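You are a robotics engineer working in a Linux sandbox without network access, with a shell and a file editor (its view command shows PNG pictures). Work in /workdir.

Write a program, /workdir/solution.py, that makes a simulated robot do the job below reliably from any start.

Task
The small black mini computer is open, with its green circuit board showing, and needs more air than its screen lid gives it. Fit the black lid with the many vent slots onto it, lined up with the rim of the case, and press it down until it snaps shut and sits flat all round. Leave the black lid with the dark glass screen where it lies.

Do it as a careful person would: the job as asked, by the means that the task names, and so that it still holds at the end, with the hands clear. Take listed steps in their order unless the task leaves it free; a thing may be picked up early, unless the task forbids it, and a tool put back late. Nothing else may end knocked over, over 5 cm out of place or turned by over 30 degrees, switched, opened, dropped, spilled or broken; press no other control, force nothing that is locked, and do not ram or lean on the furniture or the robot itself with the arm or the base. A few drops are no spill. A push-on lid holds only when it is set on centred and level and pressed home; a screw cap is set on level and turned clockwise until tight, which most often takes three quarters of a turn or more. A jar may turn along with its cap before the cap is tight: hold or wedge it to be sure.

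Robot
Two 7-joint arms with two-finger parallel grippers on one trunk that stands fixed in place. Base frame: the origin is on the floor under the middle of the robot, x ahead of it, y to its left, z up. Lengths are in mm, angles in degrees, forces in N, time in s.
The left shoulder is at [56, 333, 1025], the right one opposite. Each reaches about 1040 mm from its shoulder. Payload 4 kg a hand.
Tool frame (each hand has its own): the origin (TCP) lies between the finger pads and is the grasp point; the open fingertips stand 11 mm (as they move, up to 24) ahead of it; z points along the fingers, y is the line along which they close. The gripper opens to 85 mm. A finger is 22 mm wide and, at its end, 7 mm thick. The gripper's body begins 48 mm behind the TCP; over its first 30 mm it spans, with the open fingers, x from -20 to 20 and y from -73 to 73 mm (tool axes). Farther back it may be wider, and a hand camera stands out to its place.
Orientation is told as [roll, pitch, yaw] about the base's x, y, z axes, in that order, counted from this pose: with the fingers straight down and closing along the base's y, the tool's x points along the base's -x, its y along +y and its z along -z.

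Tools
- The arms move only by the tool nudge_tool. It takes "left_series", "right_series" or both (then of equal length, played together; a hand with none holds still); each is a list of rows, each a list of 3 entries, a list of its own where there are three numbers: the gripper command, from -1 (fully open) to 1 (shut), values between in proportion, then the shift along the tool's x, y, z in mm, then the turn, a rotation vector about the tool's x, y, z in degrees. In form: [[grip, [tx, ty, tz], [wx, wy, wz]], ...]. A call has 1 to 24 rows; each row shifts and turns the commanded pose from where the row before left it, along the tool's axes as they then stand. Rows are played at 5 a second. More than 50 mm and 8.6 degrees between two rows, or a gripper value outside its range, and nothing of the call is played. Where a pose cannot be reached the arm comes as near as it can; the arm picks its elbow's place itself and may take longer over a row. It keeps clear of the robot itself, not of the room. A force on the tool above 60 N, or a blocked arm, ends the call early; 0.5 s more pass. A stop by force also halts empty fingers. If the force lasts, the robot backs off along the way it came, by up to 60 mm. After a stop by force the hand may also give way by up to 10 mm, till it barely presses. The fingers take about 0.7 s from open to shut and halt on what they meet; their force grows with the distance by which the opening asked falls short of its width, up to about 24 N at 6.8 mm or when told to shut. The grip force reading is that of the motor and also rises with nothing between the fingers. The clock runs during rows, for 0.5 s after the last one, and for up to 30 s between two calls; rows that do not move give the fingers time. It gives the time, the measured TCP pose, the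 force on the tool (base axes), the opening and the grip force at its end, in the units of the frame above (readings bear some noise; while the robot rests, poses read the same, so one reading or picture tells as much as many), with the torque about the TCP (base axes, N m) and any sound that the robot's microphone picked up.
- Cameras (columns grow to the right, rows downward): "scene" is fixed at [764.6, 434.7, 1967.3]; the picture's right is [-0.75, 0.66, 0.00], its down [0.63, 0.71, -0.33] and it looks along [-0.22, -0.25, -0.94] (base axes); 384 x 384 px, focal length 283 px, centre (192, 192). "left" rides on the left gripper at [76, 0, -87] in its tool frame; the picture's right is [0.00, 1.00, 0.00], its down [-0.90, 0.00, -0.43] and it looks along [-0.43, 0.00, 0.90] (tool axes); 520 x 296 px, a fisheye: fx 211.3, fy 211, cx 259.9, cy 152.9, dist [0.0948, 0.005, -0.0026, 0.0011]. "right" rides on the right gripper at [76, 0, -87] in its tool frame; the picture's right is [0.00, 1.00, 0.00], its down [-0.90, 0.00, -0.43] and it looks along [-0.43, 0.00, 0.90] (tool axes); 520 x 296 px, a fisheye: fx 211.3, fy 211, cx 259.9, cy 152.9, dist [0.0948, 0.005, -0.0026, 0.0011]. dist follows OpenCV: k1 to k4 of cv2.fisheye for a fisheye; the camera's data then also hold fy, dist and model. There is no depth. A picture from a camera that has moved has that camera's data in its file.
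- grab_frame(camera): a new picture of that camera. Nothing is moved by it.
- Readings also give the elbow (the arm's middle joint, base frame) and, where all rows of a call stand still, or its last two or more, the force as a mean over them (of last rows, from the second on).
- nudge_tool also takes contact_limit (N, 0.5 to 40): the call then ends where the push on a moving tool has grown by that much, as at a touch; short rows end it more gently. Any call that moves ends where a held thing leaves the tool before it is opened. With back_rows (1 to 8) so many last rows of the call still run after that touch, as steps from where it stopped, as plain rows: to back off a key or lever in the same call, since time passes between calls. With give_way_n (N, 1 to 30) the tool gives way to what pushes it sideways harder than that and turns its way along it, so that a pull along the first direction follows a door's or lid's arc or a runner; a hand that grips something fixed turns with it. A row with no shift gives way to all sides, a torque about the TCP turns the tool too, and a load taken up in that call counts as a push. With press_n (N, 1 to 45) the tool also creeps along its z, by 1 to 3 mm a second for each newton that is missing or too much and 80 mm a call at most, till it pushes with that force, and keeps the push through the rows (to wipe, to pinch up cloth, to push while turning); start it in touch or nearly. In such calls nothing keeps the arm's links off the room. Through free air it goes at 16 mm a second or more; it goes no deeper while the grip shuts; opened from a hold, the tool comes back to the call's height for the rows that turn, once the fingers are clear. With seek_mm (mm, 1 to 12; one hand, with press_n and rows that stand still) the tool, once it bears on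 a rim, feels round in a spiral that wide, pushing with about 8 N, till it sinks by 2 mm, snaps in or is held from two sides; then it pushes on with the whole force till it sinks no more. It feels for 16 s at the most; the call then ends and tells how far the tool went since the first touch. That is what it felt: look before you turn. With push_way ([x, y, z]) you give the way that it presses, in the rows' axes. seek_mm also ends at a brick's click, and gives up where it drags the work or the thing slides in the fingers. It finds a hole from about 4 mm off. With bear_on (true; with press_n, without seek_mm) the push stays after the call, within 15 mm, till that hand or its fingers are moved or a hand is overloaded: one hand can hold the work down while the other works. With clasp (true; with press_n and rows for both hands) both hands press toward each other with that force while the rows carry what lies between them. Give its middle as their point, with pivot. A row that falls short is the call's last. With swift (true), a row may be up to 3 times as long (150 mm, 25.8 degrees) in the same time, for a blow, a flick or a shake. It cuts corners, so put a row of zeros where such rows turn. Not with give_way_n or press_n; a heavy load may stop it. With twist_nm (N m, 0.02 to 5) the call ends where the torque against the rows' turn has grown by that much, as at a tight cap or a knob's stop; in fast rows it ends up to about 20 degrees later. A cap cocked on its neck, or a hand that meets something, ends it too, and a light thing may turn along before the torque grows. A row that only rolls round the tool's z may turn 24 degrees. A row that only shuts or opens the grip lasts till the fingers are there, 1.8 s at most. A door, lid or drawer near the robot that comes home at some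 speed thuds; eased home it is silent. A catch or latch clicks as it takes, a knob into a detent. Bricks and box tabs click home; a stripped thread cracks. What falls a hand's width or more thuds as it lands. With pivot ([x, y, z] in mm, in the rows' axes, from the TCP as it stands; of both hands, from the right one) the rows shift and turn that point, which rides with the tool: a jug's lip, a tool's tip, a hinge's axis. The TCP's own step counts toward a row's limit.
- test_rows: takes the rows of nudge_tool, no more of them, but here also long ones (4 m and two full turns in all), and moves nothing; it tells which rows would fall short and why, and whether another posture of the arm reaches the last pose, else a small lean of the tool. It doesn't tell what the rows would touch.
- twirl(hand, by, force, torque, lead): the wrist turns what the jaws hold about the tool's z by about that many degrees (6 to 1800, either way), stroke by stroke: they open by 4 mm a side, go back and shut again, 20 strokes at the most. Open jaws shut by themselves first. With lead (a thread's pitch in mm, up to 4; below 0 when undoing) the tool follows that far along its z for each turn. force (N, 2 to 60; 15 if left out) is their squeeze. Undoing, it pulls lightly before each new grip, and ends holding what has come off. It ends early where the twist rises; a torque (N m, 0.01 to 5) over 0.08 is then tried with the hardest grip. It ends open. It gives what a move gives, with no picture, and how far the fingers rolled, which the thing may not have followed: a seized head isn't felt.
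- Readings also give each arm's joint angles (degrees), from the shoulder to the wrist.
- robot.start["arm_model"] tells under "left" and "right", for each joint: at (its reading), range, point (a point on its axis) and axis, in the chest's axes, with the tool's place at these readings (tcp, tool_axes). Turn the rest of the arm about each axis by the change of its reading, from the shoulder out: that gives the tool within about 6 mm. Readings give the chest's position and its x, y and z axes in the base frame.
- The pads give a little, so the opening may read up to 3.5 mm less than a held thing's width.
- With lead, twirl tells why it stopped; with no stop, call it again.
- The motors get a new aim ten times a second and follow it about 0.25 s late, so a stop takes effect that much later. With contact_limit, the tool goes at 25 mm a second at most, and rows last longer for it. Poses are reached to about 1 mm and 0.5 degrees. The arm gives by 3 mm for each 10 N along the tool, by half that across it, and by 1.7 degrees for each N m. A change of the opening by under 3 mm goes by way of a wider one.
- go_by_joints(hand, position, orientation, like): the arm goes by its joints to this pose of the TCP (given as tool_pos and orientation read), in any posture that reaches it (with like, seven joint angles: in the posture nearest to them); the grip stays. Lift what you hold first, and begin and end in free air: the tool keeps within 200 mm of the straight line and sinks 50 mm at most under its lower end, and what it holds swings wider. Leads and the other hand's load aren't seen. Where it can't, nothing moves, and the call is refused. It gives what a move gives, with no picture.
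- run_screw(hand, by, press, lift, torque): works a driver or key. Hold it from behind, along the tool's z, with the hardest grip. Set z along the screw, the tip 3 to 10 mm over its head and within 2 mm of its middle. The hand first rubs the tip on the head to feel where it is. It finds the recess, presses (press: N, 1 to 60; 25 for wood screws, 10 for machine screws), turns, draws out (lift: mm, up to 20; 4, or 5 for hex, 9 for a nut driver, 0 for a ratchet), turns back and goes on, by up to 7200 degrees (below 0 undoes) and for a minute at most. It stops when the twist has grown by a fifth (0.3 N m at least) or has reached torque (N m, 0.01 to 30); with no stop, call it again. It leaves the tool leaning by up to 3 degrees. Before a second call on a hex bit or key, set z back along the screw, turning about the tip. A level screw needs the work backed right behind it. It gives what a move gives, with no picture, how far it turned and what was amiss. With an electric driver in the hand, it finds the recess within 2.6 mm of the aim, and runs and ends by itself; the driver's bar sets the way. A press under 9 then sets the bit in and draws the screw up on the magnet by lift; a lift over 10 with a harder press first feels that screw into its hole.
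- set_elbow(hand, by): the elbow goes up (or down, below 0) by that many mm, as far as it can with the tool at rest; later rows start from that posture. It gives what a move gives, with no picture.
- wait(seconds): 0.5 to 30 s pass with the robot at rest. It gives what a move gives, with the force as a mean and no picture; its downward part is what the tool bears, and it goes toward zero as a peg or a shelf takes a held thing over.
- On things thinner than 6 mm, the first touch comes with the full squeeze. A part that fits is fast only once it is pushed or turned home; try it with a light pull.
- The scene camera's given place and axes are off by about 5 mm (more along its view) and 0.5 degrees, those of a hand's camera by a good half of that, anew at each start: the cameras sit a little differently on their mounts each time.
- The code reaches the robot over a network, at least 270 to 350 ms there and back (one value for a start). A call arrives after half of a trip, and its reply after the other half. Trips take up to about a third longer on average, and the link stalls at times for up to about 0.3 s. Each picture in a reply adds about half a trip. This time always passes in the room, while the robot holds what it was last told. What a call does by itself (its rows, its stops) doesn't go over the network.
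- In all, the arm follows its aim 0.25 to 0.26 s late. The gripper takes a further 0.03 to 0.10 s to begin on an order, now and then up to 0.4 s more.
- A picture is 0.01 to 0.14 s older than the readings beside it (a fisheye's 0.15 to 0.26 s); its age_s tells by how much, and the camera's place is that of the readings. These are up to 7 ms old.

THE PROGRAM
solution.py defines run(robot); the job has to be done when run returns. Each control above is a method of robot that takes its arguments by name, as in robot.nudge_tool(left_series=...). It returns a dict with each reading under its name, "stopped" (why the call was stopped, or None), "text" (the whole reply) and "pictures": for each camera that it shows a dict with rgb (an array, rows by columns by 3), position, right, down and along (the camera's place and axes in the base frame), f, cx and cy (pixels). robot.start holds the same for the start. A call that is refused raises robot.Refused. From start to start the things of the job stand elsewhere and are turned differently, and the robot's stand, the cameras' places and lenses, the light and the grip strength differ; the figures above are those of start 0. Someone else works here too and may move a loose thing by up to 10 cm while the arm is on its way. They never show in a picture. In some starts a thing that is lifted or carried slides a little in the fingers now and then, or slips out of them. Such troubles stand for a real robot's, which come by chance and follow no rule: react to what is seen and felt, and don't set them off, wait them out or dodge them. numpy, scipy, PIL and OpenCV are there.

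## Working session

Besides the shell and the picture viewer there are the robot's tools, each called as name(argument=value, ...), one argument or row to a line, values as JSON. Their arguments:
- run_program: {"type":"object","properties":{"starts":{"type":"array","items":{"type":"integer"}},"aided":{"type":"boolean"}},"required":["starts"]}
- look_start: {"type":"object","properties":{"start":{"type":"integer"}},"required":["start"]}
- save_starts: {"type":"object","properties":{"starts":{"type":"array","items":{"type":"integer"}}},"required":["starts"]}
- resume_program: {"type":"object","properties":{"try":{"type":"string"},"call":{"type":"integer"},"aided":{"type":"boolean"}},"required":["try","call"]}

Start 0 reads:
clock: 0.0
left_tool_pos: [277.1, 601.5, 1107.7]
left_orientation: [0.0, 0.0, 0.0]
left_wrist_force: [-0.2, 0.1, -0.3]
left_wrist_torque: [-0.01, 0.03, -0.06]
left_finger_gap: 85.4
left_gripper_force: 0.0
left_joint angles: [-52.4, 4.7, -0.9, 90.2, 0.1, 85.1, -128.5]
left_elbow: [76.1, 363.3, 1446.2]
right_tool_pos: [452.1, -83.9, 1081.5]
right_orientation: [0.0, 0.0, 0.0]
right_wrist_force: [-0.2, -0.6, 0.9]
right_wrist_torque: [-0.01, 0.01, -0.02]
right_finger_gap: 85.3
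right_gripper_force: 0.1
right_joint angles: [18.9, 22.3, -20.4, 73.5, 7.6, 85.5, 141.5]
right_elbow: [210.8, -284.9, 1415.8]
chest position: [-0.1, -0.2, 1024.7]
chest axes: [[1.0, 0.0, 0.0], [0.0, 1.0, 0.0], [0.0, 0.0, 1.0]]
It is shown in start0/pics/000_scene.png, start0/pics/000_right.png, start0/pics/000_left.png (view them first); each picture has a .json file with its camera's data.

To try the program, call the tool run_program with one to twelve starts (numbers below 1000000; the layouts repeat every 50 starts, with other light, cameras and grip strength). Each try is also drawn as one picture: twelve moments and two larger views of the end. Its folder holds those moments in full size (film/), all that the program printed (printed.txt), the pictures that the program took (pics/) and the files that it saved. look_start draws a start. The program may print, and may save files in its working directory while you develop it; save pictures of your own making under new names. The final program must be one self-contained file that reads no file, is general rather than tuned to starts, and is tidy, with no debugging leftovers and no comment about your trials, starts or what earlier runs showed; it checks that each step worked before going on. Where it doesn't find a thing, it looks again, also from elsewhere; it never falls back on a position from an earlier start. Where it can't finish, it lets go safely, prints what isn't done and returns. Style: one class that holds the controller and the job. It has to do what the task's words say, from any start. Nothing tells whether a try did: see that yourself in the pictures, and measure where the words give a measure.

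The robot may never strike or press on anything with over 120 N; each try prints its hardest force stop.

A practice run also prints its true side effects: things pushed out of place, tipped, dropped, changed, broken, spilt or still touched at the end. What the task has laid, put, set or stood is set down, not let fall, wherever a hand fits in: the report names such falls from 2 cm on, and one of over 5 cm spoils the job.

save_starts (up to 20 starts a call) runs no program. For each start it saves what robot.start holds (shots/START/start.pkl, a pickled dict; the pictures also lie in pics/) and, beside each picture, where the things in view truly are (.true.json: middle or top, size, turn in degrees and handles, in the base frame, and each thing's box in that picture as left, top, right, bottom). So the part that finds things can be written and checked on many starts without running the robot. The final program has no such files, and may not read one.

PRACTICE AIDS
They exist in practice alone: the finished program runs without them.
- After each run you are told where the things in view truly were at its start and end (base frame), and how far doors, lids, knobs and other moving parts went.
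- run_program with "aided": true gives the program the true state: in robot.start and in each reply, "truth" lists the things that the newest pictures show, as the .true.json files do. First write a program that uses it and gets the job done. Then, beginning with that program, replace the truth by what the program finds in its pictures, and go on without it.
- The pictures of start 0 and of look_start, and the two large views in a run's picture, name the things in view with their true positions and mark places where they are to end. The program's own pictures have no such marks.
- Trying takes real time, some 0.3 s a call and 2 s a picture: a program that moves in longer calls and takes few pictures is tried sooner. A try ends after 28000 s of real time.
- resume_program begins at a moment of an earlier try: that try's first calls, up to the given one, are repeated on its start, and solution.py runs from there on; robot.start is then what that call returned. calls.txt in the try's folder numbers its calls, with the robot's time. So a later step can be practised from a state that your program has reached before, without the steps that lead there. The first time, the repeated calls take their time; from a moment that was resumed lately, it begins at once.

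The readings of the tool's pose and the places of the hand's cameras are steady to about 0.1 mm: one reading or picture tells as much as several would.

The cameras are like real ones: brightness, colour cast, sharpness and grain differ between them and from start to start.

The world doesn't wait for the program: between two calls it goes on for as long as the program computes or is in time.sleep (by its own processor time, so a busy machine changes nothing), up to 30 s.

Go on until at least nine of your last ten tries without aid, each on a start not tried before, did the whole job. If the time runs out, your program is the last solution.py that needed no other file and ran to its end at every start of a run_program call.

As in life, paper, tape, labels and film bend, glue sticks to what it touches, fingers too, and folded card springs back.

```bash
cd /workdir; ls -laR . | head -50; cat start0/pics/*.json; nproc; python3 -c "import cv2,scipy,numpy;print(cv2.__version__,scipy.__version__,numpy.__version__)"; python3 --version
```

```text
.:
total 16
drwxr-xr-x  4 agent agent 4096 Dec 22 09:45 .
drwxr-xr-x 22 root  root  4096 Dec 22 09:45 ..
drwxr-xr-x  2 agent agent 4096 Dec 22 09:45 pics
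drwxr-xr-x  3 agent agent 4096 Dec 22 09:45 start0

./pics:
total 8
drwxr-xr-x 2 agent agent 4096 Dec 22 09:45 .
drwxr-xr-x 4 agent agent 4096 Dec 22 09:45 ..

./start0:
total 12
drwxr-xr-x 3 agent agent 4096 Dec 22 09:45 .
drwxr-xr-x 4 agent agent 4096 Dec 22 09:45 ..
drwxr-xr-x 2 agent agent 4096 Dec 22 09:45 pics

./start0/pics:
total 592
drwxr-xr-x 2 agent agent   4096 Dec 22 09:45 .
drwxr-xr-x 3 agent agent   4096 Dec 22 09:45 ..
-rw-r--r-- 1 agent agent    267 Jan  1  1970 000_left.json
-rw-r--r-- 1 agent agent 173154 Jan  1  1970 000_left.png
-rw-r--r-- 1 agent agent    270 Jan  1  1970 000_right.json
-rw-r--r-- 1 agent agent 184962 Jan  1  1970 000_right.png
-rw-r--r-- 1 agent agent    195 Jan  1  1970 000_scene.json
-rw-r--r-- 1 agent agent 217757 Jan  1  1970 000_scene.png
{"position": [200.8, 602.2, 1195.1], "right": [0.0004, 1.0, -0.0007], "down": [0.9025, -0.0, 0.4306], "along": [0.4306, -0.0008, -0.9025], "f": 211.3, "cx": 259.9, "cy": 152.9, "fy": 211.0, "dist": [0.0948, 0.005, -0.0026, 0.0011], "model": "fisheye", "age_s": 0.242}{"position": [377.2, -83.2, 1168.5], "right": [0.0006, 1.0, -0.0006], "down": [0.9025, -0.0003, 0.4306], "along": [0.4306, -0.0008, -0.9025], "f": 211.3, "cx": 259.9, "cy": 152.9, "fy": 211.0, "dist": [0.0948, 0.005, -0.0026, 0.0011], "model": "fisheye", "age_s": 0.238}{"position": [764.6, 434.7, 1967.3], "right": [-0.7469, 0.6649, 0.0], "down": [0.6279, 0.7053, -0.329], "along": [-0.2188, -0.2457, -0.9443], "f": 283.4, "cx": 192.0, "cy": 192.0, "age_s": 0.119}2
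4.12.0 1.16.1 2.3.5
Python 3.13.15
```

View /workdir/start0/pics/000_scene.png

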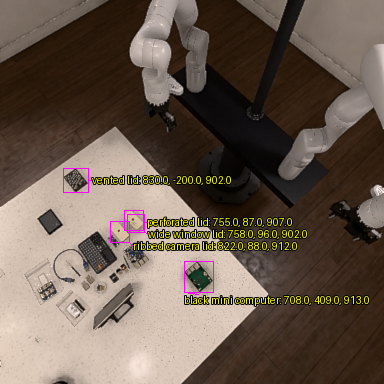

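View /workdir/start0/pics/000_right.png

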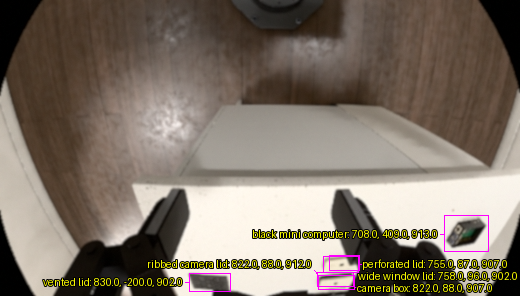

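View /workdir/start0/pics/000_left.png

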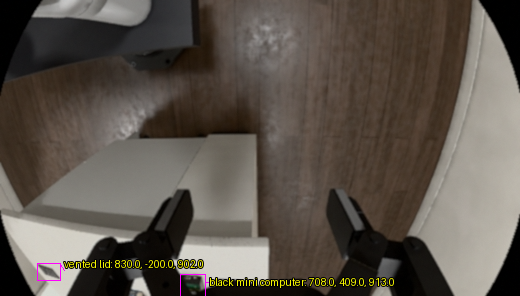

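save_starts(
  starts=[0,1,2,3,4,5,6,7,8,9,10,11,12,13,14,15,16,17,18,19],
)

```text
shots/0: start.pkl, pics/000_scene.true.json, pics/000_right.true.json, pics/000_left.true.json
shots/1: start.pkl, pics/000_scene.true.json, pics/000_right.true.json, pics/000_left.true.json
shots/2: start.pkl, pics/000_scene.true.json, pics/000_right.true.json, pics/000_left.true.json
shots/3: start.pkl, pics/000_scene.true.json, pics/000_right.true.json, pics/000_left.true.json
shots/4: start.pkl, pics/000_scene.true.json, pics/000_right.true.json, pics/000_left.true.json
shots/5: start.pkl, pics/000_scene.true.json, pics/000_right.true.json, pics/000_left.true.json
shots/6: start.pkl, pics/000_scene.true.json, pics/000_right.true.json, pics/000_left.true.json
shots/7: start.pkl, pics/000_scene.true.json, pics/000_right.true.json, pics/000_left.true.json
shots/8: start.pkl, pics/000_scene.true.json, pics/000_right.true.json, pics/000_left.true.json
shots/9: start.pkl, pics/000_scene.true.json, pics/000_right.true.json, pics/000_left.true.json
shots/10: start.pkl, pics/000_scene.true.json, pics/000_right.true.json, pics/000_left.true.json
shots/11: start.pkl, pics/000_scene.true.json, pics/000_right.true.json, pics/000_left.true.json
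shots/12: start.pkl, pics/000_scene.true.json, pics/000_right.true.json, pics/000_left.true.json
shots/13: start.pkl, pics/000_scene.true.json, pics/000_right.true.json, pics/000_left.true.json
shots/14: start.pkl, pics/000_scene.true.json, pics/000_right.true.json, pics/000_left.true.json
shots/15: start.pkl, pics/000_scene.true.json, pics/000_right.true.json, pics/000_left.true.json
shots/16: start.pkl, pics/000_scene.true.json, pics/000_right.true.json, pics/000_left.true.json
shots/17: start.pkl, pics/000_scene.true.json, pics/000_right.true.json, pics/000_left.true.json
shots/18: start.pkl, pics/000_scene.true.json, pics/000_right.true.json, pics/000_left.true.json
shots/19: start.pkl, pics/000_scene.true.json, pics/000_right.true.json, pics/000_left.true.json
```

look_start(
  start=1,
)

```text
clock: 0.0
left_tool_pos: [331.9, 177.0, 1189.9]
left_orientation: [0.0, 0.0, 0.0]
left_wrist_force: [-0.1, 0.4, -0.1]
left_wrist_torque: [0.01, 0.02, -0.03]
left_finger_gap: 85.1
left_gripper_force: 0.0
left_joint angles: [35.3, 0.2, 6.2, 80.0, 0.0, 99.9, 150.9]
left_elbow: [66.2, 334.3, 1446.8]
right_tool_pos: [447.4, -106.9, 1126.2]
right_orientation: [0.0, -0.1, 0.0]
right_wrist_force: [-0.9, 0.0, 0.1]
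right_wrist_torque: [0.04, -0.04, -0.01]
right_finger_gap: 85.1
right_gripper_force: 0.1
right_joint angles: [13.2, 20.4, -26.1, 68.9, 8.9, 92.6, 142.5]
right_elbow: [200.8, -303.3, 1417.7]
chest position: [-0.3, 0.1, 1024.6]
chest axes: [[1.0, 0.0, 0.0], [0.0, 1.0, 0.0], [0.0, 0.0, 1.0]]
pictures: runs/002_start1/pics/000_scene.png, runs/002_start1/pics/000_right.png, runs/002_start1/pics/000_left.png
```

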